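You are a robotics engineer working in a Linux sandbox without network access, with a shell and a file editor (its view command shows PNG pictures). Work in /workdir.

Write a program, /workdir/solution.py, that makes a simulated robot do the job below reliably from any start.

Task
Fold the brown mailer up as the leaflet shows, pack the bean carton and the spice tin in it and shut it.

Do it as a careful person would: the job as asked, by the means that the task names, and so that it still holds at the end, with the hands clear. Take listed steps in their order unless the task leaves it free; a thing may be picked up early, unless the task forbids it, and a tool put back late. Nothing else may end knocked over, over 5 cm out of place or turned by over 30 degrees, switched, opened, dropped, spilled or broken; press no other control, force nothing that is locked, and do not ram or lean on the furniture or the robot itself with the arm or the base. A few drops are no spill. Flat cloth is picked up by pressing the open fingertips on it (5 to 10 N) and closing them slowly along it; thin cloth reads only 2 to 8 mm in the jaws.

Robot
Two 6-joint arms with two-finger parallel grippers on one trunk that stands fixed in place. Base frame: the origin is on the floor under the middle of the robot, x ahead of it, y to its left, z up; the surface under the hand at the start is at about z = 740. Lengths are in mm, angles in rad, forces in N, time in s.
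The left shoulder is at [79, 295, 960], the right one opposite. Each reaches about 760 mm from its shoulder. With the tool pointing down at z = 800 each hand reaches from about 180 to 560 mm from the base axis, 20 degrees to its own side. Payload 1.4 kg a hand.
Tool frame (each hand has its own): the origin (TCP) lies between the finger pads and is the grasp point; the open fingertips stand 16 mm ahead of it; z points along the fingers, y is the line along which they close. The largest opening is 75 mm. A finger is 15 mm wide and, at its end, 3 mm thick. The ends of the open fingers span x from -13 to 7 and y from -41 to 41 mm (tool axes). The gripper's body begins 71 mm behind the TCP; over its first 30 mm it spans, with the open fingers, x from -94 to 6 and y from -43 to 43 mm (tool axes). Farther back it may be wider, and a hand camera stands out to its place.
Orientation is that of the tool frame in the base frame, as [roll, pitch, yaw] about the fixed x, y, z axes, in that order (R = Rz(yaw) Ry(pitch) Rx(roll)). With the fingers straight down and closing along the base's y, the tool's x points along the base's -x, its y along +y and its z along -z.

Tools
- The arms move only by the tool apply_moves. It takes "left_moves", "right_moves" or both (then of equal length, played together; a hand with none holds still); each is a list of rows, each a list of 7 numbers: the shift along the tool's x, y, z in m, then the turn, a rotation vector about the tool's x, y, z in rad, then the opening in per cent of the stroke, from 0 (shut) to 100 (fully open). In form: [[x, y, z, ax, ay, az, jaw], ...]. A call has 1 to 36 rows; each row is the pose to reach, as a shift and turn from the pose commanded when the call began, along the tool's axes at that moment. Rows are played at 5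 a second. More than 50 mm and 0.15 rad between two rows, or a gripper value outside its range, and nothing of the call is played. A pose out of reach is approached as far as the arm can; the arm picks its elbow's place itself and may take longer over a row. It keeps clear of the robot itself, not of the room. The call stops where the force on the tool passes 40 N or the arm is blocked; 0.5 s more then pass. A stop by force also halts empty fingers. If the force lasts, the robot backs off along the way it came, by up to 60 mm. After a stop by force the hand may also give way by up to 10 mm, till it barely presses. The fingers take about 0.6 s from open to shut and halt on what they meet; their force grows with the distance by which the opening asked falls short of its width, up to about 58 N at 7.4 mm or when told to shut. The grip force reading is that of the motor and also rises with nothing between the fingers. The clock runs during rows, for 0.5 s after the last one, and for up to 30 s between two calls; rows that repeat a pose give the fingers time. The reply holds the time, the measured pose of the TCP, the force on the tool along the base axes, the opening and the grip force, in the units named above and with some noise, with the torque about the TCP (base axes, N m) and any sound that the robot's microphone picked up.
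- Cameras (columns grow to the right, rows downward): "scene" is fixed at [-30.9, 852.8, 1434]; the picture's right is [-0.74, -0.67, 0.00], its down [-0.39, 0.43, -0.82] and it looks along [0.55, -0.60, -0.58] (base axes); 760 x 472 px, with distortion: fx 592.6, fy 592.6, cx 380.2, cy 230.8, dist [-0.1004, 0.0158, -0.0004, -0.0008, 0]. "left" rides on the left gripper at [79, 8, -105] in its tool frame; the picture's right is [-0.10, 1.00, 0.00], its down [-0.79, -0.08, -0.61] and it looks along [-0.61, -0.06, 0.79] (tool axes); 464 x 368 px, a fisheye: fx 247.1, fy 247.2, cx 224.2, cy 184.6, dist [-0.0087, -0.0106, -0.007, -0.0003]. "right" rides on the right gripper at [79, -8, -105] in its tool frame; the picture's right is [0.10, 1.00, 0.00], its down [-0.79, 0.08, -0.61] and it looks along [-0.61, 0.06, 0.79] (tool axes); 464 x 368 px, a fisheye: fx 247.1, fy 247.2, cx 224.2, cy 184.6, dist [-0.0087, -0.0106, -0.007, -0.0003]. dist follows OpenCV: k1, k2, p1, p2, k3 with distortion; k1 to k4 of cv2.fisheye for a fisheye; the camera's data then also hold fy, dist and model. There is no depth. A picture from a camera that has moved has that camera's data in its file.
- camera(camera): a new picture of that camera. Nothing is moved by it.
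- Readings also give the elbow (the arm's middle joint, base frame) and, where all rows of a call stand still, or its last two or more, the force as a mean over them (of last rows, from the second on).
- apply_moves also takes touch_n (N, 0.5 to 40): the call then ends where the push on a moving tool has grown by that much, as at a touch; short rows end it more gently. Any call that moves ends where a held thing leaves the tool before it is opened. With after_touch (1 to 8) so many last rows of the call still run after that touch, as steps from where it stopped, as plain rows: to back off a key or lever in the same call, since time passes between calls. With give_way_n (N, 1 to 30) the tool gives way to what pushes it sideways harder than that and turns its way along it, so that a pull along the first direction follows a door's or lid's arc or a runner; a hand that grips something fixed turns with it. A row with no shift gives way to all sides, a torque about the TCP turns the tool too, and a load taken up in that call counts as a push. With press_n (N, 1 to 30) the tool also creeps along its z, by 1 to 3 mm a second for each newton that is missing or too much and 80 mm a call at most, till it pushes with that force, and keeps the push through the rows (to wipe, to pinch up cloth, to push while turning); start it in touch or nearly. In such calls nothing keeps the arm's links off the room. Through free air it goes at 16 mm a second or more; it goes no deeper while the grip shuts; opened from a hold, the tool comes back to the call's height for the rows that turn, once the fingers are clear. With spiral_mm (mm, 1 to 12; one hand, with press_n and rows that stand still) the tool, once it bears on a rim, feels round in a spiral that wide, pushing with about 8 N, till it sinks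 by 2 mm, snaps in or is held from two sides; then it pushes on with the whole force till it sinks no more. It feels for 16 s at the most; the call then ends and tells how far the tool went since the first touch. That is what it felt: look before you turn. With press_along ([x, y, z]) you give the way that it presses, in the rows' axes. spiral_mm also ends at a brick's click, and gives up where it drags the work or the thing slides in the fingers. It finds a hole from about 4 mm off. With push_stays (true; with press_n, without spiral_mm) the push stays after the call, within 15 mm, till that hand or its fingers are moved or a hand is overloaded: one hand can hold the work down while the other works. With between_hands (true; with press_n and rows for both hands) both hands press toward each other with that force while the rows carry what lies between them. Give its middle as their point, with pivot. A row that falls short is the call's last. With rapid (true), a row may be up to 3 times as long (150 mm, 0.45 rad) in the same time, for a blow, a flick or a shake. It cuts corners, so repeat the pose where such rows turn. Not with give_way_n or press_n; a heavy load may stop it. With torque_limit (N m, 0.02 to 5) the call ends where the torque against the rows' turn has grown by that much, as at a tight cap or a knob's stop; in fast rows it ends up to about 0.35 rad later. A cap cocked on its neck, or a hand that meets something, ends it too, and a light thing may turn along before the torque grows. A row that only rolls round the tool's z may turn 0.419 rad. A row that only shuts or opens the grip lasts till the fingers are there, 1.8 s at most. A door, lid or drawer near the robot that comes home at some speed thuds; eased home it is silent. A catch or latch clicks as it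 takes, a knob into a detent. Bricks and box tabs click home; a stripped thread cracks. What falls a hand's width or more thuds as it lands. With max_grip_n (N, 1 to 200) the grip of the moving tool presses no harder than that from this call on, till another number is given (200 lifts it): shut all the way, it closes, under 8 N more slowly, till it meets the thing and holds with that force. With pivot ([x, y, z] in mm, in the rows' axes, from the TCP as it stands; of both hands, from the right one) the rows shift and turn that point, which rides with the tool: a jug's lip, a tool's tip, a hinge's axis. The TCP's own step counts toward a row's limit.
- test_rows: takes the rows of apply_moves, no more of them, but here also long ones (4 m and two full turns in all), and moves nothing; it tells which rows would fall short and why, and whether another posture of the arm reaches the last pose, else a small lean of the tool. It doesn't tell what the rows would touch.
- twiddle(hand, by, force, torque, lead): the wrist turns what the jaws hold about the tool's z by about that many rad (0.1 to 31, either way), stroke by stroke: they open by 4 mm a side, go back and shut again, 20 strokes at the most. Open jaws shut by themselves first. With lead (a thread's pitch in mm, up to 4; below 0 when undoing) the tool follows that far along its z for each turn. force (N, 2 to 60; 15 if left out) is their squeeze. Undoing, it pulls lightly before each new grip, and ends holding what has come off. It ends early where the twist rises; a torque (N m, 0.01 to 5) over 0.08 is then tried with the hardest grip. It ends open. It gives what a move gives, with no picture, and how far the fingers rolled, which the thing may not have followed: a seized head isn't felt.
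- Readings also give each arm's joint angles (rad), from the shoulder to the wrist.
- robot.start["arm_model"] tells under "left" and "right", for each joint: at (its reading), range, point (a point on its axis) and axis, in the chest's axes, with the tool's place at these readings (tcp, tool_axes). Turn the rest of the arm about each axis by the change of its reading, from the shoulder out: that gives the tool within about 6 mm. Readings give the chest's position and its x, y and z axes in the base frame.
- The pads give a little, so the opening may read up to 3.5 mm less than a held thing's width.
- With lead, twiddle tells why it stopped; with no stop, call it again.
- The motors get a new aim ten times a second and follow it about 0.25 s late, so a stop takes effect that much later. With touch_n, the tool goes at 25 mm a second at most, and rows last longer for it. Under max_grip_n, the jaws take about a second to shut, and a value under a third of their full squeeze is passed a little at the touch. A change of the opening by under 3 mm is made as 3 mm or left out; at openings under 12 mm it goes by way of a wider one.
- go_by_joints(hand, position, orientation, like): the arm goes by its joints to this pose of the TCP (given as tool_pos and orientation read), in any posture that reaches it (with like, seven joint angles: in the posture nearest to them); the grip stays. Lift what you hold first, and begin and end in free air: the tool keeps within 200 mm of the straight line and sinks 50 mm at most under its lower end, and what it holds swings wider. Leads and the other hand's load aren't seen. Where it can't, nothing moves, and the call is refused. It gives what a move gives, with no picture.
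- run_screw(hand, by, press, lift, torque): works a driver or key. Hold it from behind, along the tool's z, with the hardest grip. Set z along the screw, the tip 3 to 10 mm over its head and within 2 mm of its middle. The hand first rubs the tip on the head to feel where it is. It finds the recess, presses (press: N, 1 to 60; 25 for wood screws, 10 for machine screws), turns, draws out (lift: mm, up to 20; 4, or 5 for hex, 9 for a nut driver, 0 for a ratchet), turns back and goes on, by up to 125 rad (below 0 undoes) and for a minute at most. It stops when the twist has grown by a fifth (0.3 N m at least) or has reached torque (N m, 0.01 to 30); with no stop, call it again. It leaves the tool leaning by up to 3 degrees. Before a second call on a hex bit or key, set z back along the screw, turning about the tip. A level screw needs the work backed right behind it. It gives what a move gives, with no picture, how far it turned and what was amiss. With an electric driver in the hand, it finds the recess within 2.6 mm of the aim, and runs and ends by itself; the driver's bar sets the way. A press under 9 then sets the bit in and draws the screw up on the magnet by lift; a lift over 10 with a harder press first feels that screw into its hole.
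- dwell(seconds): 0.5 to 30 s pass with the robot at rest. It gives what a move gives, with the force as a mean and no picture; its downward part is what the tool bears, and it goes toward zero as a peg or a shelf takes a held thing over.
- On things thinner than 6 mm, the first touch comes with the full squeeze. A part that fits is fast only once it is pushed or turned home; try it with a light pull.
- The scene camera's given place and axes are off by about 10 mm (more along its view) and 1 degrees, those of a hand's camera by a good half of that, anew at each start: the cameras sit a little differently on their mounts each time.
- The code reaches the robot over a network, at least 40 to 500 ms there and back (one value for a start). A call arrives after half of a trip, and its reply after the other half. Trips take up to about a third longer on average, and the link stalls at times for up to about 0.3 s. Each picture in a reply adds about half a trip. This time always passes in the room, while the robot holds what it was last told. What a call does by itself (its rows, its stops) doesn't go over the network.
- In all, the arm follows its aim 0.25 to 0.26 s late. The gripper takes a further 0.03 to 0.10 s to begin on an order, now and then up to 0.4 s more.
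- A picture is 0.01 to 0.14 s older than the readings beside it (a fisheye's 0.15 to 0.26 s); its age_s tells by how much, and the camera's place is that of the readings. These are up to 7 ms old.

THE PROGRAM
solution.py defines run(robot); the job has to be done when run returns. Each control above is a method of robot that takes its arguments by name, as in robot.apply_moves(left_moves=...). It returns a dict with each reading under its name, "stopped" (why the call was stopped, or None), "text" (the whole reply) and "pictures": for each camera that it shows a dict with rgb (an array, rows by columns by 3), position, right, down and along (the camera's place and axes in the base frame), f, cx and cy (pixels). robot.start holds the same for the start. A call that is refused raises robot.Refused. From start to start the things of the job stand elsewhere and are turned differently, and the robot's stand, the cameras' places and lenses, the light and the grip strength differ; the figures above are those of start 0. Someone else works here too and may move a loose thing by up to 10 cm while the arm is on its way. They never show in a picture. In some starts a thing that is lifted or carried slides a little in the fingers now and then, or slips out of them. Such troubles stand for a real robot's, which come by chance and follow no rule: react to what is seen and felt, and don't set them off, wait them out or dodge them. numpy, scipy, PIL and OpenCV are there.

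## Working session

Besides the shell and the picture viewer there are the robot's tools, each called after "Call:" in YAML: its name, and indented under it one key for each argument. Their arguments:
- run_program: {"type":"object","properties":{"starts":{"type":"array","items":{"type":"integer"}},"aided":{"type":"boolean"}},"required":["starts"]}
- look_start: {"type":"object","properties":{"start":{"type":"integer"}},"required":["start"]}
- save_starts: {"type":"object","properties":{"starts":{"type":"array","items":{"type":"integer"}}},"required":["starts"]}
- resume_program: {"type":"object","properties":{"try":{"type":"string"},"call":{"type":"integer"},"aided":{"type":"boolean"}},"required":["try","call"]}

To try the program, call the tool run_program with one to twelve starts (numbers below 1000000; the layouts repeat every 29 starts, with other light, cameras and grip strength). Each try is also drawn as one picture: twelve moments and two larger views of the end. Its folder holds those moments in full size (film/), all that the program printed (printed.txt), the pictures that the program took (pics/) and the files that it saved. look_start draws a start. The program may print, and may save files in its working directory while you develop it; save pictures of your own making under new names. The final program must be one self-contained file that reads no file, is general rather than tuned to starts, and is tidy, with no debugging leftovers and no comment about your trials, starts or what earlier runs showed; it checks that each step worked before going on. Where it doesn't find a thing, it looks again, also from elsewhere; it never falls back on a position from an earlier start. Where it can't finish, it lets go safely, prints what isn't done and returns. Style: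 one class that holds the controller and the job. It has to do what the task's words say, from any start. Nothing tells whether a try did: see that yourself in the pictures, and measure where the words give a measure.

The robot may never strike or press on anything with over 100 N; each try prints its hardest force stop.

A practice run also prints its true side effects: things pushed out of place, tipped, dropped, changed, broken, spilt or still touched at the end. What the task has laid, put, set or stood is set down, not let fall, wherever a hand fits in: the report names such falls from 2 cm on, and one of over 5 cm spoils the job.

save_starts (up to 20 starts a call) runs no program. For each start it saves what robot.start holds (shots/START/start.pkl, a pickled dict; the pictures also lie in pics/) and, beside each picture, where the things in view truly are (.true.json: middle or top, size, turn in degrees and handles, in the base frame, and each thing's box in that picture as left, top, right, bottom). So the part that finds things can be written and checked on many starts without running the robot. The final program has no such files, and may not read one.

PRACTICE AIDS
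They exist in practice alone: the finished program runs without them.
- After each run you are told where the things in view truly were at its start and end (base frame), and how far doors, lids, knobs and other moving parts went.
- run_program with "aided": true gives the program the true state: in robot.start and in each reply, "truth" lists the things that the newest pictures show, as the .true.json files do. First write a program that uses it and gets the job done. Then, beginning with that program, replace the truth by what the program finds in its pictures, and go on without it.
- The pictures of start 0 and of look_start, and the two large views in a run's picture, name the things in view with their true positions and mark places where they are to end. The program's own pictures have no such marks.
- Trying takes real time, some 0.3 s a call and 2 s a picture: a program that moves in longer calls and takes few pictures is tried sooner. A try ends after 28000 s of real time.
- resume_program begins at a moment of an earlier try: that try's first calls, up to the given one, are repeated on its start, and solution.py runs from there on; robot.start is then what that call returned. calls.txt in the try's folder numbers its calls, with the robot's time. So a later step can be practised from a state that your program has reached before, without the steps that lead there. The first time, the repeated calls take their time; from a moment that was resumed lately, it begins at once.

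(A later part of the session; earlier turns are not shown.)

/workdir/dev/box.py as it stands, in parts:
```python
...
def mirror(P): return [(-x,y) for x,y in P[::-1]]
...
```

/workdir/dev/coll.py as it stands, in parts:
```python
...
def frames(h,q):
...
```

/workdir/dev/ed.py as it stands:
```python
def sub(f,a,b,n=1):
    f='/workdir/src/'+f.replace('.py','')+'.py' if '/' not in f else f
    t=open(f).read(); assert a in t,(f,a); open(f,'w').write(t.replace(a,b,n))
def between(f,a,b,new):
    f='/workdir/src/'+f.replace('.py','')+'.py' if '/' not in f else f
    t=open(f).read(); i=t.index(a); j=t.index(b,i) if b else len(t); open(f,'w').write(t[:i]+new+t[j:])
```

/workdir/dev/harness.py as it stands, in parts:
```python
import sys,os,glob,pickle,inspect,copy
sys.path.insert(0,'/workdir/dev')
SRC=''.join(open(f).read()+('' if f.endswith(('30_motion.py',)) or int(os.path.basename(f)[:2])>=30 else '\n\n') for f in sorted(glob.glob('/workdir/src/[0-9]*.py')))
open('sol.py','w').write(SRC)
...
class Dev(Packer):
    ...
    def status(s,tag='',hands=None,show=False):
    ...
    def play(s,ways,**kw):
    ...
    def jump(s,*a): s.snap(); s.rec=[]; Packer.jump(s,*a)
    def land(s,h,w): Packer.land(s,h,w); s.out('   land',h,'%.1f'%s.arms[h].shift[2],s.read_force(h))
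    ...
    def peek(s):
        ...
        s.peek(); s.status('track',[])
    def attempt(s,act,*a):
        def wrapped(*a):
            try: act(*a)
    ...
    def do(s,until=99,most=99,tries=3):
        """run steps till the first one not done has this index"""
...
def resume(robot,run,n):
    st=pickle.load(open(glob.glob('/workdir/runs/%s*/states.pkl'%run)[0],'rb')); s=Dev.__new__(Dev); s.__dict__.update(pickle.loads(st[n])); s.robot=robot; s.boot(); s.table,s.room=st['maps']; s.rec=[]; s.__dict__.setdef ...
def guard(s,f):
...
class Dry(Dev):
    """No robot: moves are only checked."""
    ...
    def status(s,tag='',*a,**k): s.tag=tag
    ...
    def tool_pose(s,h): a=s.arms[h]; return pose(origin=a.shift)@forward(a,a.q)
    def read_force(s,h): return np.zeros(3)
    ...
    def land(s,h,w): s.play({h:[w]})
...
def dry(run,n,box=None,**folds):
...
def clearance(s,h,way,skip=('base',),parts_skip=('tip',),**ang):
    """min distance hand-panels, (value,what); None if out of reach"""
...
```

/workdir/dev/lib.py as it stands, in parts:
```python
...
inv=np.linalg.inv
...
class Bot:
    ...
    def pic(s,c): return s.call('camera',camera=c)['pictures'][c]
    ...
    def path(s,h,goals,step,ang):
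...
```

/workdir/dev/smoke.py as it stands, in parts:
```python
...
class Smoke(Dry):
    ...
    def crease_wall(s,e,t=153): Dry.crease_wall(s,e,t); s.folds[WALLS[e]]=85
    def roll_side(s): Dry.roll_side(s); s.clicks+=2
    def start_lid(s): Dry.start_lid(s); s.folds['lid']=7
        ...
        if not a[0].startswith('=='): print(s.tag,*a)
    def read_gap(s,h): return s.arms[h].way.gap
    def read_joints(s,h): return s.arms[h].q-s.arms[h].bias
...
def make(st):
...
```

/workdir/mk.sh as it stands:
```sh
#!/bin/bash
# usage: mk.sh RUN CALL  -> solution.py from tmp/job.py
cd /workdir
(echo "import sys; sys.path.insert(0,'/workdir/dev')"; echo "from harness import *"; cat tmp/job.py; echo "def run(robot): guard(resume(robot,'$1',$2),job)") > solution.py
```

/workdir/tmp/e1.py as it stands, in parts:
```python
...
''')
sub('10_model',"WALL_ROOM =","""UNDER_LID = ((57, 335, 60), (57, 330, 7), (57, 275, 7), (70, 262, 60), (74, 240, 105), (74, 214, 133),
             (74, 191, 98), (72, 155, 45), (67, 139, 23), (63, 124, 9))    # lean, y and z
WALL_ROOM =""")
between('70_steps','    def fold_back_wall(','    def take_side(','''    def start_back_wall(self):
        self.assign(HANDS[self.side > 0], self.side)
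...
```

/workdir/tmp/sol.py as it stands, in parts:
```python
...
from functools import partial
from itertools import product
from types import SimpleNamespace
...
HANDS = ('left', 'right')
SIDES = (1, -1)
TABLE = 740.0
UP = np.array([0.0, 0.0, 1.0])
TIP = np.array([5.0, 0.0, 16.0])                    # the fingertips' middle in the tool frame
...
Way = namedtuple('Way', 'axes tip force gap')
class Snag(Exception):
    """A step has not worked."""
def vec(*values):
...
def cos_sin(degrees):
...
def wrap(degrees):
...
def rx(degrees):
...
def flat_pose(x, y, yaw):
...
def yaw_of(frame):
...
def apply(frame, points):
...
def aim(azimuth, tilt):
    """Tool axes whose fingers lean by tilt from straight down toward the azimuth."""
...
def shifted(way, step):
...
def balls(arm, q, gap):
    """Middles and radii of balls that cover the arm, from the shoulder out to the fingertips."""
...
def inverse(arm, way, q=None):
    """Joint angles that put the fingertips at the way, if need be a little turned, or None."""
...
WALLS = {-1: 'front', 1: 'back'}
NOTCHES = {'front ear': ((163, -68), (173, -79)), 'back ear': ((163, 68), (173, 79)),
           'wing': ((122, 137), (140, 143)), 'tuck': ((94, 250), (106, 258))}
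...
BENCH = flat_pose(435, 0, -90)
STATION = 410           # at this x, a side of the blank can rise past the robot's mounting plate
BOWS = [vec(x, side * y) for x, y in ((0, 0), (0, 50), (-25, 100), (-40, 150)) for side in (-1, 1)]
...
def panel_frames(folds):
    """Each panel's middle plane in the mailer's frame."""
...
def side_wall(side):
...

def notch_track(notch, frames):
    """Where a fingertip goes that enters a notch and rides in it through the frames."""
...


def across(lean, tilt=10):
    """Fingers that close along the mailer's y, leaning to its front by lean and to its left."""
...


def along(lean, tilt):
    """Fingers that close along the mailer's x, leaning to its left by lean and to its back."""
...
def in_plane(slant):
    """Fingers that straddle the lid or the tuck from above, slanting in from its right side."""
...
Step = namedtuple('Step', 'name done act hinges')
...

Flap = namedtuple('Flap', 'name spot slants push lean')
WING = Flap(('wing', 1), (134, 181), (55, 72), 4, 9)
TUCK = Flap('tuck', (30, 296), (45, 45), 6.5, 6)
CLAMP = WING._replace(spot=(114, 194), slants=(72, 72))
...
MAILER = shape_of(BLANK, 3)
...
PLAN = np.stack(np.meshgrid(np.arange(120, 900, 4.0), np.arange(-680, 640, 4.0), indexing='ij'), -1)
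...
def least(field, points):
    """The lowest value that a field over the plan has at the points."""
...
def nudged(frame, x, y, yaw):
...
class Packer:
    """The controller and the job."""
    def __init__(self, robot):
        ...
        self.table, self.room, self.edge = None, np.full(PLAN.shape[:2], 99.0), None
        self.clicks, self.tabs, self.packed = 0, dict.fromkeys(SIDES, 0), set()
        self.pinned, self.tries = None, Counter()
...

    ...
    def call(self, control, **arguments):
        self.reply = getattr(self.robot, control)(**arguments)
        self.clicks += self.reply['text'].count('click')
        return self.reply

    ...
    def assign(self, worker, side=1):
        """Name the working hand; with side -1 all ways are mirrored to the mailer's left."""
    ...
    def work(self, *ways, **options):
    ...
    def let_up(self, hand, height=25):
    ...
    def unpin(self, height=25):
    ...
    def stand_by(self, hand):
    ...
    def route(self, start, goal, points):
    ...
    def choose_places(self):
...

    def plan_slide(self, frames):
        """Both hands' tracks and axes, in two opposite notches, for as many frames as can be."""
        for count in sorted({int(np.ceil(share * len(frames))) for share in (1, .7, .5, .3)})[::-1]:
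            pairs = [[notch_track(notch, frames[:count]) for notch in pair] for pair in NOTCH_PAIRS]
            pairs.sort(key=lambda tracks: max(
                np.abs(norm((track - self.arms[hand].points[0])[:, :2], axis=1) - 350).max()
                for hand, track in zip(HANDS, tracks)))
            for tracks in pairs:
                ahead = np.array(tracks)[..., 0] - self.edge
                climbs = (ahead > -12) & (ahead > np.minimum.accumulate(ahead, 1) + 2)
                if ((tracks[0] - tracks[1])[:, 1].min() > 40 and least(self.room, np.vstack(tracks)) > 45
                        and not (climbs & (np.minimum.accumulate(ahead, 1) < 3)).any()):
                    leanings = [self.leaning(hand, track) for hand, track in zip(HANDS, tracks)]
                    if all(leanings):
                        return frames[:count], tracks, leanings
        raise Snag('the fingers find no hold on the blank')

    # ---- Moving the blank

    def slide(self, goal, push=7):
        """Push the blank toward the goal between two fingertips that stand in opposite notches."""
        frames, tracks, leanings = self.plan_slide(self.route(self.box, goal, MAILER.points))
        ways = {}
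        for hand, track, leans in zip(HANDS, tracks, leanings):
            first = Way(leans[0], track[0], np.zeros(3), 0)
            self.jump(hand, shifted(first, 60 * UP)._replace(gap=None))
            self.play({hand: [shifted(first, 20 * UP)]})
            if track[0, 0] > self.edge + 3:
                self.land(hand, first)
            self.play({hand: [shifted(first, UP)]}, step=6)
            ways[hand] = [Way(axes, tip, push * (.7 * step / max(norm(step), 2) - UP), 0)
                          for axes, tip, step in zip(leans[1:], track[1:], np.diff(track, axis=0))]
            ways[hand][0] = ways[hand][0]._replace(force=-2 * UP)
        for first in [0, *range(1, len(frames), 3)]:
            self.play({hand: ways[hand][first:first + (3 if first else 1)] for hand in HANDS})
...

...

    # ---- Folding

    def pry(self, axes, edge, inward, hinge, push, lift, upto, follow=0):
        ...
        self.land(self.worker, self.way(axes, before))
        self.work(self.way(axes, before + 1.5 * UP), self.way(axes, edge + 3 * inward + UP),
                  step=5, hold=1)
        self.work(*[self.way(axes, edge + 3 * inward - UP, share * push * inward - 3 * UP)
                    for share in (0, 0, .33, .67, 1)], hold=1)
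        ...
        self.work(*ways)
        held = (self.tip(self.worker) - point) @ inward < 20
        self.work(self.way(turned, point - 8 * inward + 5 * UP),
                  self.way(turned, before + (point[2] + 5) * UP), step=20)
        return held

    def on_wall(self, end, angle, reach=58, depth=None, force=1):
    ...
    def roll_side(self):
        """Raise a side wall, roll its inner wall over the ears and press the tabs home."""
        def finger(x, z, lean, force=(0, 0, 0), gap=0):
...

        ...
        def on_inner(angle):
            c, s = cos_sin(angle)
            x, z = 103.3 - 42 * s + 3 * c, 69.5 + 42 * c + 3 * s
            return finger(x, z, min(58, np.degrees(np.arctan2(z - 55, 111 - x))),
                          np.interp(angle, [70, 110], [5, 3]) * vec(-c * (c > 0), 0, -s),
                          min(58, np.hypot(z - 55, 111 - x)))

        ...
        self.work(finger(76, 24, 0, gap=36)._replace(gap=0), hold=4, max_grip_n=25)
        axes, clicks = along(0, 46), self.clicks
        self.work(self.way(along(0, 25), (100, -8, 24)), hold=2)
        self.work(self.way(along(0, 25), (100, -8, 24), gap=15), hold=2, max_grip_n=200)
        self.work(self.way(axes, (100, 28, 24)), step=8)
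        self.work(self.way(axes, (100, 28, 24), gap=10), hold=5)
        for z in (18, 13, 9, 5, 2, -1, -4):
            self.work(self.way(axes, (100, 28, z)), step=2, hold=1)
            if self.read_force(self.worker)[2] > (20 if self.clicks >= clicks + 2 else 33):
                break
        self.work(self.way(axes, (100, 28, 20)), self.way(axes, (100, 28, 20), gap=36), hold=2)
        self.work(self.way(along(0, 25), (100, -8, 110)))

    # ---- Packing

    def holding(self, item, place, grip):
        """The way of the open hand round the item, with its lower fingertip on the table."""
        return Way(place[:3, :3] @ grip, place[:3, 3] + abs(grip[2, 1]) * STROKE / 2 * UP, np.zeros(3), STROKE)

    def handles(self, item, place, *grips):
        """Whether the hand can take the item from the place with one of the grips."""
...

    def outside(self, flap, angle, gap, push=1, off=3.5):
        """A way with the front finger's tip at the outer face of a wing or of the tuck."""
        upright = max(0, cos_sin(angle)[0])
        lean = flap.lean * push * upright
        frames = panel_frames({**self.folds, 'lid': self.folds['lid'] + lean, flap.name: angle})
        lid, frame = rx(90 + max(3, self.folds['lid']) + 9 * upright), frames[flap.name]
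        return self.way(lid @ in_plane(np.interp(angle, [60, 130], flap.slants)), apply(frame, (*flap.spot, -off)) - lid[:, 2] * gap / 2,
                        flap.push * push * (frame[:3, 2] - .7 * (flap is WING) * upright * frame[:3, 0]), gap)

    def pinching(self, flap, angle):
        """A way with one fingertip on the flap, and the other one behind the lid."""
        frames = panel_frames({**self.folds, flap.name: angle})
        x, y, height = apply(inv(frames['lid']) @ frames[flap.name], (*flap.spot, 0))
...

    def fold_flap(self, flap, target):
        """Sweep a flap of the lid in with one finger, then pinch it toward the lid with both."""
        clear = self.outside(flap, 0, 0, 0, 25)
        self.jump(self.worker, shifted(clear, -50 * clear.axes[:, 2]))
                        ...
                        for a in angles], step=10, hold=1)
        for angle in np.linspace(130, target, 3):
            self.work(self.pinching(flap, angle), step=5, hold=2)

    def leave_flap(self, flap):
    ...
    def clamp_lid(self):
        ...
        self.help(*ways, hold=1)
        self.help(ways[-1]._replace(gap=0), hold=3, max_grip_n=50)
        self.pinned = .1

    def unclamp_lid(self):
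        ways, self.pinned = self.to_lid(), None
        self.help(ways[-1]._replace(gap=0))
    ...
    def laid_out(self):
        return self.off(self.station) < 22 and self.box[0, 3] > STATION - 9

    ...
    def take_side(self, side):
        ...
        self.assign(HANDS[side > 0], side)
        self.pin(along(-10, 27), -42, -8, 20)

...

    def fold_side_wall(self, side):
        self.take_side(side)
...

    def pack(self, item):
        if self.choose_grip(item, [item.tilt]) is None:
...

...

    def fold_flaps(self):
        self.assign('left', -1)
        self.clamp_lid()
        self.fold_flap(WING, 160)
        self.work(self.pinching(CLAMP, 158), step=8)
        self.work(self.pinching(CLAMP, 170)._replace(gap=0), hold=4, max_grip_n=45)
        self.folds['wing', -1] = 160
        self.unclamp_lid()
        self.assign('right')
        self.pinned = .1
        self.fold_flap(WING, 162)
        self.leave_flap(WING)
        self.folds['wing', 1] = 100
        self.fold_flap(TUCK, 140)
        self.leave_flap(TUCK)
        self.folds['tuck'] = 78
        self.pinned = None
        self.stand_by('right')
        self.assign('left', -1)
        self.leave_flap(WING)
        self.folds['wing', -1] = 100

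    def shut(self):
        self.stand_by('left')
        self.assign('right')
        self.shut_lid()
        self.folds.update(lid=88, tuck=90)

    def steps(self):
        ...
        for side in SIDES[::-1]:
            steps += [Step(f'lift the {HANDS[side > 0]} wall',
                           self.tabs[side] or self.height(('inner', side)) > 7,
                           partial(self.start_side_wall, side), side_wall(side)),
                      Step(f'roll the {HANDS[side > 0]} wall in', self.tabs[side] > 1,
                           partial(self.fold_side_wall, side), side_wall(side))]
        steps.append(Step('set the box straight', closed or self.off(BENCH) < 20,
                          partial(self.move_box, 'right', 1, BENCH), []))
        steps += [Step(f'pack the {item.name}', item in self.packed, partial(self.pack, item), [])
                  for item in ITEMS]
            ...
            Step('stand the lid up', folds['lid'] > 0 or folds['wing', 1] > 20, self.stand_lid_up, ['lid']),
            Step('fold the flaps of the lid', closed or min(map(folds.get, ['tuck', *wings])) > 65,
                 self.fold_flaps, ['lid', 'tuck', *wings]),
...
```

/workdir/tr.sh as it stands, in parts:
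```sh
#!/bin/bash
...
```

```bash
cd /workdir; cat > tmp/e.py <<'EOF'
import sys; sys.path.insert(0,'/workdir/dev')
from ed import *
# ---- slide by pressing on top
between('10_model',"NOTCHES = {","BENCH = ","""SPOTS = [vec(x, y, 3) for x, y in ((0, -75), (0, 0), (0, 70), (0, 135), (0, 190), (0, 245),
                                   (-120, 0), (120, 0), (-180, 0), (180, 0))]   # to slide the blank by
""")
between('10_model',"def notch_track(","def across(","")
sub('10_model',"STATION = 410 ","BERTH = flat_pose(423, 0, -90)\nSTATION = 410 ")
sub('00_head',"from itertools import product","from itertools import permutations, product")
between('45_plan',"    def plan_slide(",None,'''    def plan_slide(self, frames):
        """Both hands' ways from two spots on the blank, through as many of the frames as can be."""
        def strain(tracks):
            reaches = [norm((track - self.arms[hand].points[0])[:, :2], axis=1)
                       for hand, track in zip(HANDS, tracks)]
            return np.abs(np.array(reaches) - 380).max() - norm(tracks[0][0] - tracks[1][0]) / 3

        for count in sorted({max(2, round(share * len(frames))) for share in (1, .7, .5, .3)})[::-1]:
            tracks = [np.array([apply(frame, spot) for frame in frames[:count]]) for spot in SPOTS]
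            tracks = [track for track in tracks
                      if track[:, 0].min() > self.edge + 15 and least(self.room, track) > 60]
            for pair in sorted(permutations(tracks, 2), key=strain):
                if norm(pair[0][0] - pair[1][0]) > 170 and (pair[0] - pair[1])[:, 1].min() > 70:
                    ways = {hand: self.leaning(hand, track) for hand, track in zip(HANDS, pair)}
                    if all(ways.values()) and min(map(self.apart, *ways.values())) > 20:
                        return frames[count - 1], ways
        raise Snag('the fingers find no hold on the blank')

    def leaning(self, hand, track):
        """Ways along the track, with the fingers as steep as the reach allows, or None."""
        reach = norm((track - self.arms[hand].points[0])[:, :2], axis=1)
        for azimuth in (35, 15, 55, 75):
            ways = [Way(aim(azimuth if hand == 'right' else -azimuth, tilt), tip, np.zeros(3), 0)
                    for tip, tilt in zip(track, np.interp(reach, [440, 570], [9, 30]))]
            if all(self.reaches(hand, way) for way in
                   (shifted(ways[0], 60 * UP), shifted(ways[-1], 60 * UP), ways[-1], *ways[::3])):
                return ways

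    def apart(self, *ways):
        """How near the arms come to each other with the hands at these ways."""
        (left, sizes), (right, radii) = (balls(self.arms[hand], inverse(self.arms[hand], way), 0)
                                         for hand, way in zip(HANDS, ways))
        return (cdist(left, right) - sizes[:, None] - radii).min()
''')
between('50_job',"    def slide(","    # ---- Folding",'''    def slide(self, goal, push=13):
        """Drag the blank toward the goal under two fingertips, which go farther as they slip on it."""
        beyond = nudged(goal, *.17 * (goal - self.box)[:2, 3], .17 * wrap(yaw_of(goal) - yaw_of(self.box)))
        end, ways = self.plan_slide(self.route(self.box, beyond, MAILER.points))
        for hand in HANDS:
            first = ways[hand][0]
            self.jump(hand, shifted(first, 50 * UP))
            self.land(hand, first)
            self.play({hand: [first._replace(force=-push * UP)]})
            ways[hand] = [b._replace(force=push * (.45 * (b.tip - a.tip) / max(norm(b.tip - a.tip), 2) - UP))
                          for a, b in zip(ways[hand], ways[hand][1:])]
        for first in range(0, len(ways['left']), 4):
            self.play({hand: ways[hand][first:first + 4] for hand in HANDS}, step=8, hold=1)
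            for hand in HANDS:
                height = apply(self.tool_pose(hand), TIP)[2] - TABLE - 3 + .07 * push
                self.arms[hand].shift = self.arms[hand].shift - np.clip(height, -1.5, 1.5) * UP
        self.box = nudged(end, *.2 * (self.box - end)[:2, 3], .2 * wrap(yaw_of(self.box) - yaw_of(end)))
        for hand in HANDS:
            self.let_up(hand, 60)

''')
sub('70_steps',"self.off(self.station) < 22 and self.box[0, 3] > STATION - 9","self.off(self.station) < 18 and self.box[0, 3] > STATION - 8")
# ---- pry
sub('50_job',"""        self.work(self.way(axes, before + 1.5 * UP), self.way(axes, edge + 3 * inward + UP),
                  step=5, hold=1)
""","""        height = 2
        for inset in (-10, -4, 3, 5):
            self.work(self.way(axes, edge + inset * inward + height * UP), step=5, hold=1)
            height += .7 * (1.3 - self.tip(self.worker)[2])
""")
sub('50_job',"""        held = (self.tip(self.worker) - point) @ inward < 20
""","")
sub('50_job',"""step=20)
        return held
""","""step=20)
""")
# ---- roll
sub('50_job',"""            x, z = 103.3 - 42 * s + 3 * c, 69.5 + 42 * c + 3 * s
""","""            reach = np.interp(angle, [40, 80], [42, 26])
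            x, z = 103.3 - reach * s + 3 * c, 69.5 + reach * c + 3 * s
""")
sub('50_job',"np.interp(angle, [70, 110], [5, 3]) * vec(","np.interp(angle, [70, 110], [210, 150]) / reach * vec(")
between('50_job',"        axes, clicks = along(0, 46), self.clicks",None,'''        self.work(self.way(along(0, 25), (100, -8, 24)), hold=2)
        self.work(self.way(along(0, 25), (100, -8, 24), gap=17), hold=2, max_grip_n=200)

    def press_tabs(self, side):
        """From astride a rolled wall, press on its top with the palm till both tabs have clicked."""
        axes, y, z = along(0, 46), 28, 21
        self.work(self.way(axes, (100, y, 26)), step=8)
        self.work(self.way(axes, (100, y, 24), gap=10), hold=5)
        for _ in range(14):
            _, drag, push = self.box[:3, :3].T @ self.read_force(self.worker)
            if push > (18 if self.tabs[side] > 1 else 34):
                break
            y, z = y + np.clip(.6 * drag, -5, 2) * (push > 6), z - np.interp(push, [6, 30], [3.5, 1.5])
            self.work(self.way(axes, (100, y, z)), step=3, hold=1)
        self.work(self.way(axes, (100, y, z + 8)), self.way(axes, (100, 28, 22)), step=5)
        self.work(self.way(axes, (100, 28, 22), gap=36), hold=2)
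        self.work(self.way(along(0, 25), (100, -8, 110)))
''')
sub('50_job','''"""Raise a side wall, roll its inner wall over the ears and press the tabs home."""''','''"""Raise a side wall, roll its inner wall over the ears and pinch the two together."""''')
sub('30_motion',"        self.clicks += self.reply['text'].count('click')\n","        self.tabs[self.mirror[0]] += self.reply['text'].count('click')\n")
sub('30_motion',"self.clicks, self.tabs, self.packed = 0, dict.fromkeys(SIDES, 0), set()","self.tabs, self.packed = Counter(), set()")
between('70_steps',"    def fold_side_wall(","    def pack(",'''    def rolled(self, side):
        return self.folds['outer', side] > 80 and sum(map(self.folds.get, side_wall(side))) > 250

    def fold_side_wall(self, side):
        self.take_side(side)
        if self.rolled(side):
            self.jump(self.worker, self.way(along(0, 25), (100, -8, 110), gap=36))
            self.work(self.way(along(0, 25), (100, -8, 26)))
        else:
            self.roll_side()
        self.folds.update(dict.fromkeys(side_wall(side), 90), front=89, back=89)
        self.press_tabs(side)
        self.unpin(20)

''')
sub('70_steps',"along(-10, 27), -42, -8, 20)","along(-10, 27), -37, -8, 20)")
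sub('70_steps',"""            steps += [Step(f'lift the {HANDS[side > 0]} wall',
                           self.tabs[side] or self.height(('inner', side)) > 7,
                           partial(self.start_side_wall, side), side_wall(side)),
                      Step(f'roll the {HANDS[side > 0]} wall in', self.tabs[side] > 1,
                           partial(self.fold_side_wall, side), side_wall(side))]
        steps.append(Step('set the box straight', closed or self.off(BENCH) < 20,
                          partial(self.move_box, 'right', 1, BENCH), []))
""","""            name = f'roll the {HANDS[side > 0]} wall in'
            steps += [Step(f'lift the {HANDS[side > 0]} wall',
                           self.rolled(side) or self.height(('inner', side)) > 7,
                           partial(self.start_side_wall, side), side_wall(side)),
                      Step(name, self.rolled(side) and self.tabs[side] + self.tries[name] > 2,
                           partial(self.fold_side_wall, side), side_wall(side))]
        steps.append(Step('set the box straight', closed or self.off(BERTH) < (35 if self.packed else 16),
                          partial(self.move_box, 'right', 1, BERTH), []))
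""")
# ---- flaps
between('60_close',"    def outside(","    def pinching(",'''    def outside(self, flap, angle, gap, push=1, off=3.5):
        """A way with the front finger's tip at the outer face of a wing or of the tuck."""
        upright = max(0, cos_sin(angle)[0])
        lean = flap.lean * push * upright
        frame = panel_frames({**self.folds, 'lid': self.folds['lid'] + lean, flap.name: angle})[flap.name]
        lid = rx(90 + max(3, self.folds['lid']) + 9 * upright)
        spot = vec(*flap.spot, -off) - (0, np.interp(angle, [24, 60, 100, 130], [0, 1, 1, .4]) * flap.inset, 0)
        return self.way(lid @ in_plane(np.interp(angle, [60, 130], flap.slants)),
                        apply(frame, spot) - lid[:, 2] * gap / 2,
                        flap.push * push * (frame[:3, 2] - .7 * (flap is WING) * upright * frame[:3, 0]), gap)

''')
sub('10_model',"'name spot slants push lean')","'name spot inset slants push lean')")
sub('10_model',"(134, 181), (55, 72)","(134, 181), 0, (55, 72)")
sub('10_model',"(30, 296), (45, 45)","(30, 294), 10, (45, 45)")
between('60_close',"        clear = self.outside(flap, 0, 0, 0, 25)","        for angle in np.linspace(130, target, 3):",'''        def sweeping(angle, push, off=3.5):
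            return self.outside(flap, angle, np.interp(angle, [30, 80], [0, 62]), push, off)

        rest = max(0, self.folds[flap.name, self.mirror[0]] if flap is WING else self.folds[flap.name])
        clear = sweeping(min(rest, 60), 0, 25 - min(rest, 60) / 5)
        self.jump(self.worker, shifted(clear, -50 * clear.axes[:, 2]))
        self.work(clear)
        angles = np.r_[min(rest, 96):121:12]
        for pair in np.array_split(angles, (len(angles) + 1) // 2):
            self.work(*[sweeping(a, np.clip((a - rest) / (18 + 2 * rest), 0, 1)) for a in pair], step=10, hold=1)
''')
sub('60_close',"self.folds[flap.name, self.mirror[0]] if flap is WING else self.folds[flap.name])","self.folds[('wing', self.mirror[0]) if flap is WING else flap.name])")
sub('60_close',"""hold=3, max_grip_n=50)
        self.pinned = .1
""","""hold=3, max_grip_n=50)
        if not 1 < self.read_gap(self.helper) < 8:
            raise Snag('the fingers have missed the lid')
        self.pinned = .1
""")
between('70_steps',"    def fold_flaps(","    def shut(",'''    def fold_flaps(self):
        """Fold the left wing, and hold the lid by it while the right wing and the tuck are folded."""
        self.assign('left', -1)
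        clamp = self.folds['wing', -1] < 60 and self.folds['tuck'] < 45
        if clamp:
            self.clamp_lid()
        self.fold_flap(WING, 160)
        self.work(self.pinching(CLAMP, 158), step=8)
        self.work(self.pinching(CLAMP, 170)._replace(gap=0), hold=4, max_grip_n=45)
        if self.read_gap('left') < 3.5:
            raise Snag('the fingers have lost the wing')
        self.folds['wing', -1] = 160
        if clamp:
            self.unclamp_lid()
        self.assign('right')
        self.pinned = .1
        for flap, target, rest in ((WING, 162, 100), (TUCK, 140, 78)):
            if self.folds[flap.name] < rest - 13:
                self.fold_flap(flap, target)
                self.leave_flap(flap)
                self.folds[flap.name] = rest
        self.pinned = None
        self.stand_by('right')
        self.assign('left', -1)
        self.leave_flap(WING)
        self.folds['wing', -1] = 100

''')
sub('70_steps',"closed or min(map(folds.get, ['tuck', *wings])) > 65,","closed or folds['tuck'] > 65 and min(map(folds.get, wings)) > 80,")
sub('/workdir/dev/smoke.py',"def roll_side(s): Dry.roll_side(s); s.clicks+=2","def press_tabs(s,side): s.tabs[side]+=2; s.z=0; Dry.press_tabs(s,side); del s.z\n    def read_force(s,h): s.__dict__.update({'z':s.z+5} if hasattr(s,'z') else {}); return vec(0,0,getattr(s,'z',0))")
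sub('/workdir/dev/smoke.py',"def read_gap(s,h): return s.arms[h].way.gap","def read_gap(s,h): return max(s.arms[h].way.gap,4*(s.stage>14))")
sub('/workdir/dev/harness.py',"s.__dict__.setdefault('tabs',dict.fromkeys(SIDES,0))","s.tabs=Counter(s.__dict__.get('tabs',{}))")
EOF
python3 tmp/e.py; cat > tmp/t.py <<'EOF'
import sys,time; sys.path.insert(0,'/workdir/dev')
from smoke import *
s=dry('128_start12',345); s.room=np.full(PLAN.shape[:2],99.); s.folds.update(back=88,lid=2)
for x,t in ((25,15),(50,22),(65,22),(65,28),(75,30),(80,22)):
  o=[]
  for h,sd,b in (('right',1,(410,-40,-180)),('right',1,(420,-20,-135)),('right',1,(435,0,-90)),('right',1,(423,0,-90)),('right',1,(455,10,-97))):
    s.box=flat_pose(*b); s.assign(h,sd); w=s.way(across(0,t),vec(x,-63,42),gap=0); o.append((clearance(s,h,w,skip=('base','front','fearR','fearL'))[0],int(s.reaches(h,shifted(w,70*UP),.1))))
  print(x,t,o)
for st in (1,4,7,15,16,17,21,24,27,34):
    s=make(st); s.choose_places(); b=s.box; o=[]; t=time.time()
    for k in range(4):
        if s.laid_out(): break
        g=s.station; be=nudged(g,*.17*(g-s.box)[:2,3],.17*wrap(yaw_of(g)-yaw_of(s.box)))
        end,w=s.plan_slide(s.route(s.box,be,MAILER.points)); o.append((len(w['left']),*[tuple(int(v) for v in apply(inv(s.box),w[h][0].tip)[:2].round()) for h in HANDS]))
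        s.box=nudged(end,*.2*(s.box-end)[:2,3],.2*wrap(yaw_of(s.box)-yaw_of(end)))
    print(st,b[:2,3],int(yaw_of(b)),o,'%.1fs'%(time.time()-t))
EOF
cd tmp; python3 t.py
```

```text
25 15 [((40, 'limit'), 1), ((51, 'limit'), 1), ((46, 'wrist-tuck'), 1), ((47, 'wrist-tuck'), 1), ((44, 'limit'), 1)]
50 22 [((50, 'trunk'), 1), ((59, 'limit'), 1), ((42, 'wrist-tuck'), 1), ((43, 'wrist-tuck'), 1), ((49, 'wrist-tuck'), 1)]
65 22 [((35, 'trunk'), 1), ((55, 'limit'), 1), ((41, 'wrist-tuck'), 1), ((42, 'wrist-tuck'), 1), ((48, 'wrist-tuck'), 1)]
65 28 [((26, 'trunk'), 1), ((47, 'limit'), 1), ((40, 'wrist-tuck'), 1), ((41, 'wrist-tuck'), 1), ((47, 'wrist-tuck'), 1)]
75 30 [((13, 'trunk'), 0), ((39, 'trunk'), 1), ((39, 'wrist-tuck'), 1), ((39, 'wrist-tuck'), 1), ((45, 'wrist-tuck'), 1)]
80 22 [((20, 'trunk'), 1), ((51, 'limit'), 1), ((40, 'wrist-tuck'), 1), ((40, 'wrist-tuck'), 1), ((46, 'wrist-tuck'), 1)]
1 [ 498. -113.] 5 [(11, (0, 245), (0, -75))] 0.1s
4 [308. -57.] -135 [(15, (0, -75), (0, 245))] 0.1s
7 [ 433. -119.] 37 [(15, (0, 245), (0, -75))] 0.1s
15 [ 433. -170.] -78 [(31, (-120, 0), (0, 190)), (3, (180, 0), (0, 245))] 0.2s
16 [412.   1.] 153 [(9, (0, -75), (0, 190))] 0.1s
17 [ 470. -206.] -112 [(21, (0, -75), (0, 190))] 0.1s
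21 [ 307. -118.] -76 [(22, (-120, 0), (120, 0)), (13, (0, -75), (0, 245))] 0.8s
24 [530. 114.] 139 [(18, (120, 0), (0, 245))] 0.1s
27 [ 464. -163.] -89 [(20, (-120, 0), (0, 135)), (11, (0, -75), (0, 190))] 1.4s
34 [ 338. -138.] -113 [(21, (0, -75), (0, 190))] 0.1s
```

```bash
cd /workdir; grep -h "^  \[" runs/128_start12/trace.txt runs/128_start7/trace.txt | grep -v -e "held thing" -e click | cut -c1-140 | head; grep -n -B3 -A8 "carry:1233" runs/128_start12/trace.txt | cut -c1-130 | head -14; cd tmp;  python3 ../dev/rel.py 128_start12 348 351 right front
```

```text
  [120] ['stopped in row 3 (left hand): the force on the tool passed its limit at 43 N (the readings are from after the stop); the commanded
  [609] ['stopped in row 1 (right hand): the force on the tool passed its limit at 40 N (the readings are from after the stop); the commande
232-== 5 turn the mailer [345]
233-[346] stand_by:954 l(110 -379 191.5) F(1 -0 0) g74.9/0 | 
234-[347] carry:1232 r(27 -65 110.5) F(2 2 0) g36.1/0 | 
235:[348] carry:1233 r(27 -65 40.6) F(-1 -0 1) g36.1/0 | 
236-[349] carry:1234 r(25 -65 39.4) F(1 1 1) g2.7/23 | front=89
237-[350] carry:1241 r(48 -23 40.2) F(2 2 0) g2.7/24 | 430 1 742 -89 back=75
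238-[351] carry:1243 r(26 -68 36.4) F(1 -2 1) g35.7/0 | 430 1 741 -89 front=86
239-[352] carry:1244 r(23 -65 108.8) F(-0 1 -1) g35.7/0 | 
240-[353] stand_by:954 r(331 -127 200.1) F(0 2 1) g35.7/0 | 
241-[354] inspect:1021 l(-26 -64 279.8) F(-3 -3 -2) g74.9/0 | 
242-[355] inspect:1022 l(-26 -64 279.8) F(-2 -2 -2) g74.9/0 | 
243-[358] inspect:1021 l(-137 -62 311.0) F(0 2 1) g74.9/0 | 
348 lid -2 front 86 [  27. -102.  -19.] [  27. -100.   17.] z [-3. 10. -1.] F [-1. -1. -0.]
349 lid -2 front 89 [  25. -100.   -4.] [  25. -100.   -1.] z [-3. 10. -0.] F [ 1. -1.  1.]
350 lid -3 front 88 [  25. -100.    1.] [  25. -100.    4.] z [-3. 10. -0.] F [ 2. -0. -2.]
351 lid -2 front 86 [ 26. -97. -15.] [ 26. -95.  21.] z [-3. 10. -1.] F [ 1. -1. -2.]
```

```bash
cd /workdir; cat > tmp/e.py <<'EOF'
import sys; sys.path.insert(0,'/workdir/dev')
from ed import *
sub('/workdir/dev/harness.py',"    def attempt(s,act,*a):\n        def wrapped","""    fast=False; chop=()
    def inspect(s,*hinges):
        if not s.fast: return Packer.inspect(s,*hinges)
        for h in (s.worker,s.helper): s.stand_by(h)
        s.pic('scene'); s.peek(); s.status('track',[])
    def work(s,*ways,**kw):
        if sys._getframe(1).f_code.co_name in s.chop and len(ways)>3:
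            for i in range(0,len(ways),2): Packer.work(s,*ways[i:i+2],**kw); s.pic('scene')
        else: Packer.work(s,*ways,**kw)
    def attempt(s,act,*a):
        def wrapped""")
EOF
python3 tmp/e.py; cat > tmp/job.py <<'EOF'
def job(s):
    s.fast=True; s.chop=('carry',)
    s.do(until=6); s.chop=(); s.do()
EOF
./mk.sh 128_start12 345
```

```text
(no output)
```

Call:
resume_program:
  try: "128_start12"
  call: 345
  aided: true

```text
start 12: the program ran to its end; ended at 1555 s after 373 calls; force stops 3, the hardest at 49 N; side effects: none; picture: runs/131_start12/film.png
truly, at the start (base frame, mm): brown mailer middle [376.0, -12.0, 741.0], turned -94.0 degrees; bean carton middle [499.0, 350.0, 751.0], turned -21.0 degrees; brown mailer inside top [380.0, -13.0, 743.0], turned -94.0 degrees; spice tin middle [559.0, -252.0, 749.0], turned -167.0 degrees; brown mailer right inner wall middle [361.0, -223.0, 741.0], turned to 0.0 degrees (shut 90.0, open 0.0); brown mailer right wall top middle [364.0, -187.0, 741.0], turned to 0.0 degrees (shut 90.0, open 0.0); brown mailer right outer wall middle [367.0, -149.0, 741.0], turned to 0.0 degrees (shut 90.0, open 0.0); brown mailer right front ear middle [273.0, -133.0, 741.0], turned to -0.0 degrees (shut 90.0, open 0.0); brown mailer left inner wall middle [391.0, 199.0, 741.0], turned to 0.0 degrees (shut 90.0, open 0.0); brown mailer right back ear middle [461.0, -146.0, 741.0], turned to 0.0 degrees (shut 90.0, open 0.0); brown mailer left wall top middle [388.0, 162.0, 741.0], turned to 0.0 degrees (shut 90.0, open 0.0); brown mailer left front ear middle [291.0, 122.0, 741.0], turned to -0.0 degrees (shut 90.0, open 0.0)
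truly, at the end (base frame, mm): bean carton middle [434.0, 19.0, 754.0], turned -87.0 degrees; brown mailer right wall top middle [433.0, -108.0, 810.0], turned to 89.4 degrees (shut 90.0, open 0.0); brown mailer left wall top middle [414.0, 91.0, 810.0], turned to 83.3 degrees (shut 90.0, open 0.0); brown mailer right outer wall middle [434.0, -112.0, 776.0], turned to 89.6 degrees (shut 90.0, open 0.0); brown mailer left outer wall middle [414.0, 94.0, 776.0], turned to 89.6 degrees (shut 90.0, open 0.0); brown mailer right lid wing middle [433.0, -100.0, 782.0], turned to 89.1 degrees (shut 90.0, open 0.0); brown mailer right inner wall middle [433.0, -105.0, 776.0], turned to 90.0 degrees (shut 90.0, open 0.0); brown mailer left inner wall middle [415.0, 87.0, 777.0], turned to 96.1 degrees (shut 90.0, open 0.0); brown mailer left lid wing middle [416.0, 83.0, 782.0], turned to 89.2 degrees (shut 90.0, open 0.0); brown mailer front wall middle [362.0, -14.0, 775.0], turned to 89.3 degrees (shut 90.0, open 0.0); brown mailer tuck flap middle [365.0, -14.0, 774.0], turned to 88.5 degrees (shut 90.0, open 0.0); brown mailer lid middle [424.0, -9.0, 807.0], turned to 91.1 degrees (shut 90.0, open 0.0); brown mailer back wall middle [484.0, -3.0, 776.0], turned to 91.1 degrees (shut 90.0, open 0.0)
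truly, parts that move: brown mailer right inner wall turns from 90 (shut) to 0 (open) degrees: 0 at the start, -1 to 103.8 on the way, 90 at the end; brown mailer right wall top turns from 90 (shut) to 0 (open) degrees: 0 at the start, 0 to 98 on the way, 89.4 at the end; brown mailer right outer wall turns from 90 (shut) to 0 (open) degrees: 0 at the start, 0 to 90.4 on the way, 89.6 at the end; brown mailer right front ear turns from 90 (shut) to 0 (open) degrees: -0 at the start, -37.4 to 148.9 on the way, 89.5 at the end; brown mailer left inner wall turns from 90 (shut) to 0 (open) degrees: 0 at the start, -0.1 to 119.1 on the way, 96.1 at the end; brown mailer right back ear turns from 90 (shut) to 0 (open) degrees: 0 at the start, -28.9 to 163.2 on the way, 89.6 at the end; brown mailer left wall top turns from 90 (shut) to 0 (open) degrees: 0 at the start, 0 to 84.9 on the way, 83.3 at the end; brown mailer left front ear turns from 90 (shut) to 0 (open) degrees: -0 at the start, -37.4 to 148.6 on the way, 89.5 at the end
Trouble: stopped in row 5 (left hand): the force on the tool passed its limit at 49 N (the readings are from after the stop); the commanded pose is now the measured one
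Trouble: stopped in row 4 (left hand): the force on the tool passed its limit at 40 N (the readings are from after the stop); the commanded pose is now the measured one
[718] end | 424 -9 741 -85 innerR=90 topR=89 outerR=90 fearR=90 innerL=96 bearR=90 topL=83 fearL=90 wingR=89 front=89 back=91 outerL=90 bearL=90 wingL=89 lid=91 tuck=88
6:378 7:397 8:416 9:438 9:458 9:476 10:504 11:525 13:553 14:593 15:620 16:631 17:685 18:695
```

```bash
cd /workdir; ./tr.sh 131_start12 345 378 130 | grep -v '| $' | head -14;  ./tr.sh 131_start12 438 553 140 | grep -v -e 'J4 lim' -e '| $' -e '   land' -e '     !' -e 'held thing' -e 'pin:'
```

```text
== 5 turn the mailer [345]
[349] carry:1227 r(26 -65 39.9) F(1 1 1) g2.7/23 | 418 -47 742 -180 front=89 back=84
[350] carry:1234 r(32 -66 41.5) F(-1 -1 -1) g2.7/23 | 418 -47 742 -175 
[352] carry:1234 r(39 -66 41.6) F(-2 -2 -0) g2.7/23 | 419 -42 741 -168 back=82
[354] carry:1234 r(45 -64 41.1) F(-2 -2 0) g2.7/23 | 420 -38 741 -160 
[356] carry:1234 r(48 -61 41.1) F(-1 -1 -1) g2.7/23 | 423 -35 742 -152 back=80
[358] carry:1234 r(53 -58 41.6) F(-3 -2 -1) g2.7/22 | 423 -30 741 -144 
[360] carry:1234 r(56 -54 40.5) F(-2 -2 1) g2.7/23 | 424 -24 741 -136 back=78
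[362] carry:1234 r(56 -49 40.9) F(-2 -3 0) g2.7/22 | 426 -19 741 -128 
[364] carry:1234 r(59 -43 41.2) F(-2 -2 -0) g2.7/22 | 425 -16 742 -120 
[366] carry:1234 r(56 -39 41.0) F(-2 -2 -1) g2.7/23 | 428 -9 742 -112 front=87
[368] carry:1234 r(55 -33 41.4) F(-2 -2 -1) g2.7/22 | 429 -7 742 -105 
[370] carry:1234 r(52 -28 42.0) F(1 1 -1) g2.7/22 | 429 -3 743 -97 tilt 1 
[372] carry:1234 r(47 -23 41.2) F(2 2 1) g2.7/22 | 430 2 743 -89 tilt 1 
== 9 roll the left wall in [438]
[448] roll_side:1273 l(117 -11 84.4) F(1 0 1) g57.8/0 | innerL=9 topL=33 fearL=86 front=81 outerL=72
[449] roll_side:1274 l(87 -11 67.9) F(-0 -0 1) g45.2/2 | innerL=14 topL=58 fearL=90 outerL=89 bearL=94
[450] roll_side:1275 l(82 -12 59.9) F(3 -6 15) g34.2/6 | innerL=41 fearL=118 back=79 outerL=94 bearL=110
  [451] ['stopped in row 5 (left hand): the force on the tool passed its limit at 49 N (the readings are from after the stop); the commanded
[451] roll_side:1276 l(78 -6 56.3) F(4 -4 16) g39.5/6 | innerL=87 topL=27 fearL=110 bearL=108
SNAG stopped in row 5 (left hand): the force on the tool passed its limit at 49 N (the readings fold_side_wall:1610 roll_side:1276
[452] withdraw:826 l(80 -7 49.1) F(-0 -0 3) g59.3/0 | innerL=72 topL=46 fearL=91 outerL=90 bearL=99
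[453] withdraw:827 l(83 -28 109.6) F(1 0 -1) g59.3/0 | innerL=44 topL=35 fearL=82 outerL=51 bearL=91
== 9 roll the left wall in [458]
[467] roll_side:1273 l(120 -7 87.8) F(6 -2 9) g57.8/0 | topL=56 outerL=56
[468] roll_side:1274 l(75 -7 85.1) F(2 -3 17) g43.7/0 | innerL=38 topL=67 fearL=100 outerL=92 bearL=100
  [469] ['stopped in row 4 (left hand): the force on the tool passed its limit at 40 N (the readings are from after the stop); the commanded
[469] roll_side:1275 l(73 -6 77.5) F(6 -6 17) g33.8/0 | innerL=31 topL=69
SNAG stopped in row 4 (left hand): the force on the tool passed its limit at 40 N (the readings fold_side_wall:1610 roll_side:1275
[471] withdraw:827 l(93 -27 127.2) F(-1 1 -1) g53.6/0 | innerL=37 topL=37 fearL=82 outerL=52 bearL=92
== 9 roll the left wall in [476]
[485] roll_side:1273 l(121 -16 81.4) F(3 -2 4) g58.1/0 | outerL=57
[486] roll_side:1274 l(95 -17 57.0) F(-1 0 -0) g44.8/0 | innerL=58 topL=51 fearL=86 outerL=76
[487] roll_side:1275 l(84 -16 58.8) F(0 0 5) g34.6/3 | innerL=77 topL=34 fearL=100 back=85 outerL=92 bearL=120
[488] roll_side:1276 l(91 -11 19.6) F(0 -3 2) g35.3/0 | innerL=99 topL=59 fearL=89 outerL=89 bearL=90
[489] roll_side:1277 l(98 -9 20.9) F(-2 0 -0) g8.7/26 | 434 0 741 -89 innerL=118 topL=61
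[491] roll_side:1279 l(99 -9 21.0) F(-3 1 -3) g16.7/1 | topL=58
[492] press_tabs:1284 l(101 18 18.2) F(-2 -2 2) g16.7/1 | topL=60
[493] press_tabs:1285 l(99 25 20.4) F(-1 -2 3) g9.9/1 | 434 1 741 -89 
[494] press_tabs:1291 l(99 26 18.3) F(2 -10 16) g9.9/2 | innerL=113 topL=67 front=83
[495] press_tabs:1291 l(99 27 18.6) F(1 -6 18) g9.9/1 | innerL=107 topL=73
[496] press_tabs:1291 l(98 28 19.7) F(2 -3 14) g9.9/2 | innerL=102 topL=78
  [497] ['heard: click, click']
[497] press_tabs:1291 l(98 28 19.0) F(4 -9 22) g10.3/3 | innerL=97 topL=84
[498] press_tabs:1292 l(98 28 19.5) F(-1 -3 3) g9.9/2 | front=87 back=88
== 10 lift the right wall [504]
[515] pry:1147 r(255 -12 0.7) F(0 2 -0) | 435 0 741 -89 
[520] pry:1158 r(199 -12 86.7) F(2 -0 -2) | innerR=14 topR=35 outerR=18
[521] pry:1159 r(252 -12 92.1) F(-0 4 0) | innerR=-1 topR=12
== 11 roll the right wall in [525]
[534] roll_side:1273 r(121 -13 84.9) F(1 -0 2) g57.8/0 | innerR=7 topR=26 outerR=75 fearR=88
[535] roll_side:1274 r(90 -14 67.6) F(-0 1 2) g44.8/1 | innerR=12 topR=61 outerR=88
[536] roll_side:1275 r(91 -14 56.7) F(-1 -3 7) g34.6/1 | innerR=31 topR=82 outerR=85 bearR=101
[537] roll_side:1276 r(92 -13 19.9) F(-1 -0 2) g36.5/1 | innerR=60 topR=98 outerR=89 bearR=90 back=91
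[538] roll_side:1277 r(91 -10 22.0) F(-1 -1 -0) g23.6/18 | innerR=71 topR=92
[539] roll_side:1278 r(96 -10 22.9) F(-1 1 1) g13.7/18 | innerR=104 topR=70 fearR=90
[540] roll_side:1279 r(100 -10 22.9) F(-0 1 -1) g16.7/0 | innerR=101 topR=78
  [541] ['heard: click, click']
[541] press_tabs:1284 r(101 16 17.0) F(-0 -1 2) g17.1/0 | innerR=98 topR=82 front=89
[544] press_tabs:1291 r(100 26 17.4) F(2 -7 15) g10.3/0 | innerR=91 topR=90
[549] press_tabs:1294 r(96 -3 110.5) F(-0 0 -2) g36.5/0 | 436 0 741 -89 
== 13 pack the spice tin [553]
```

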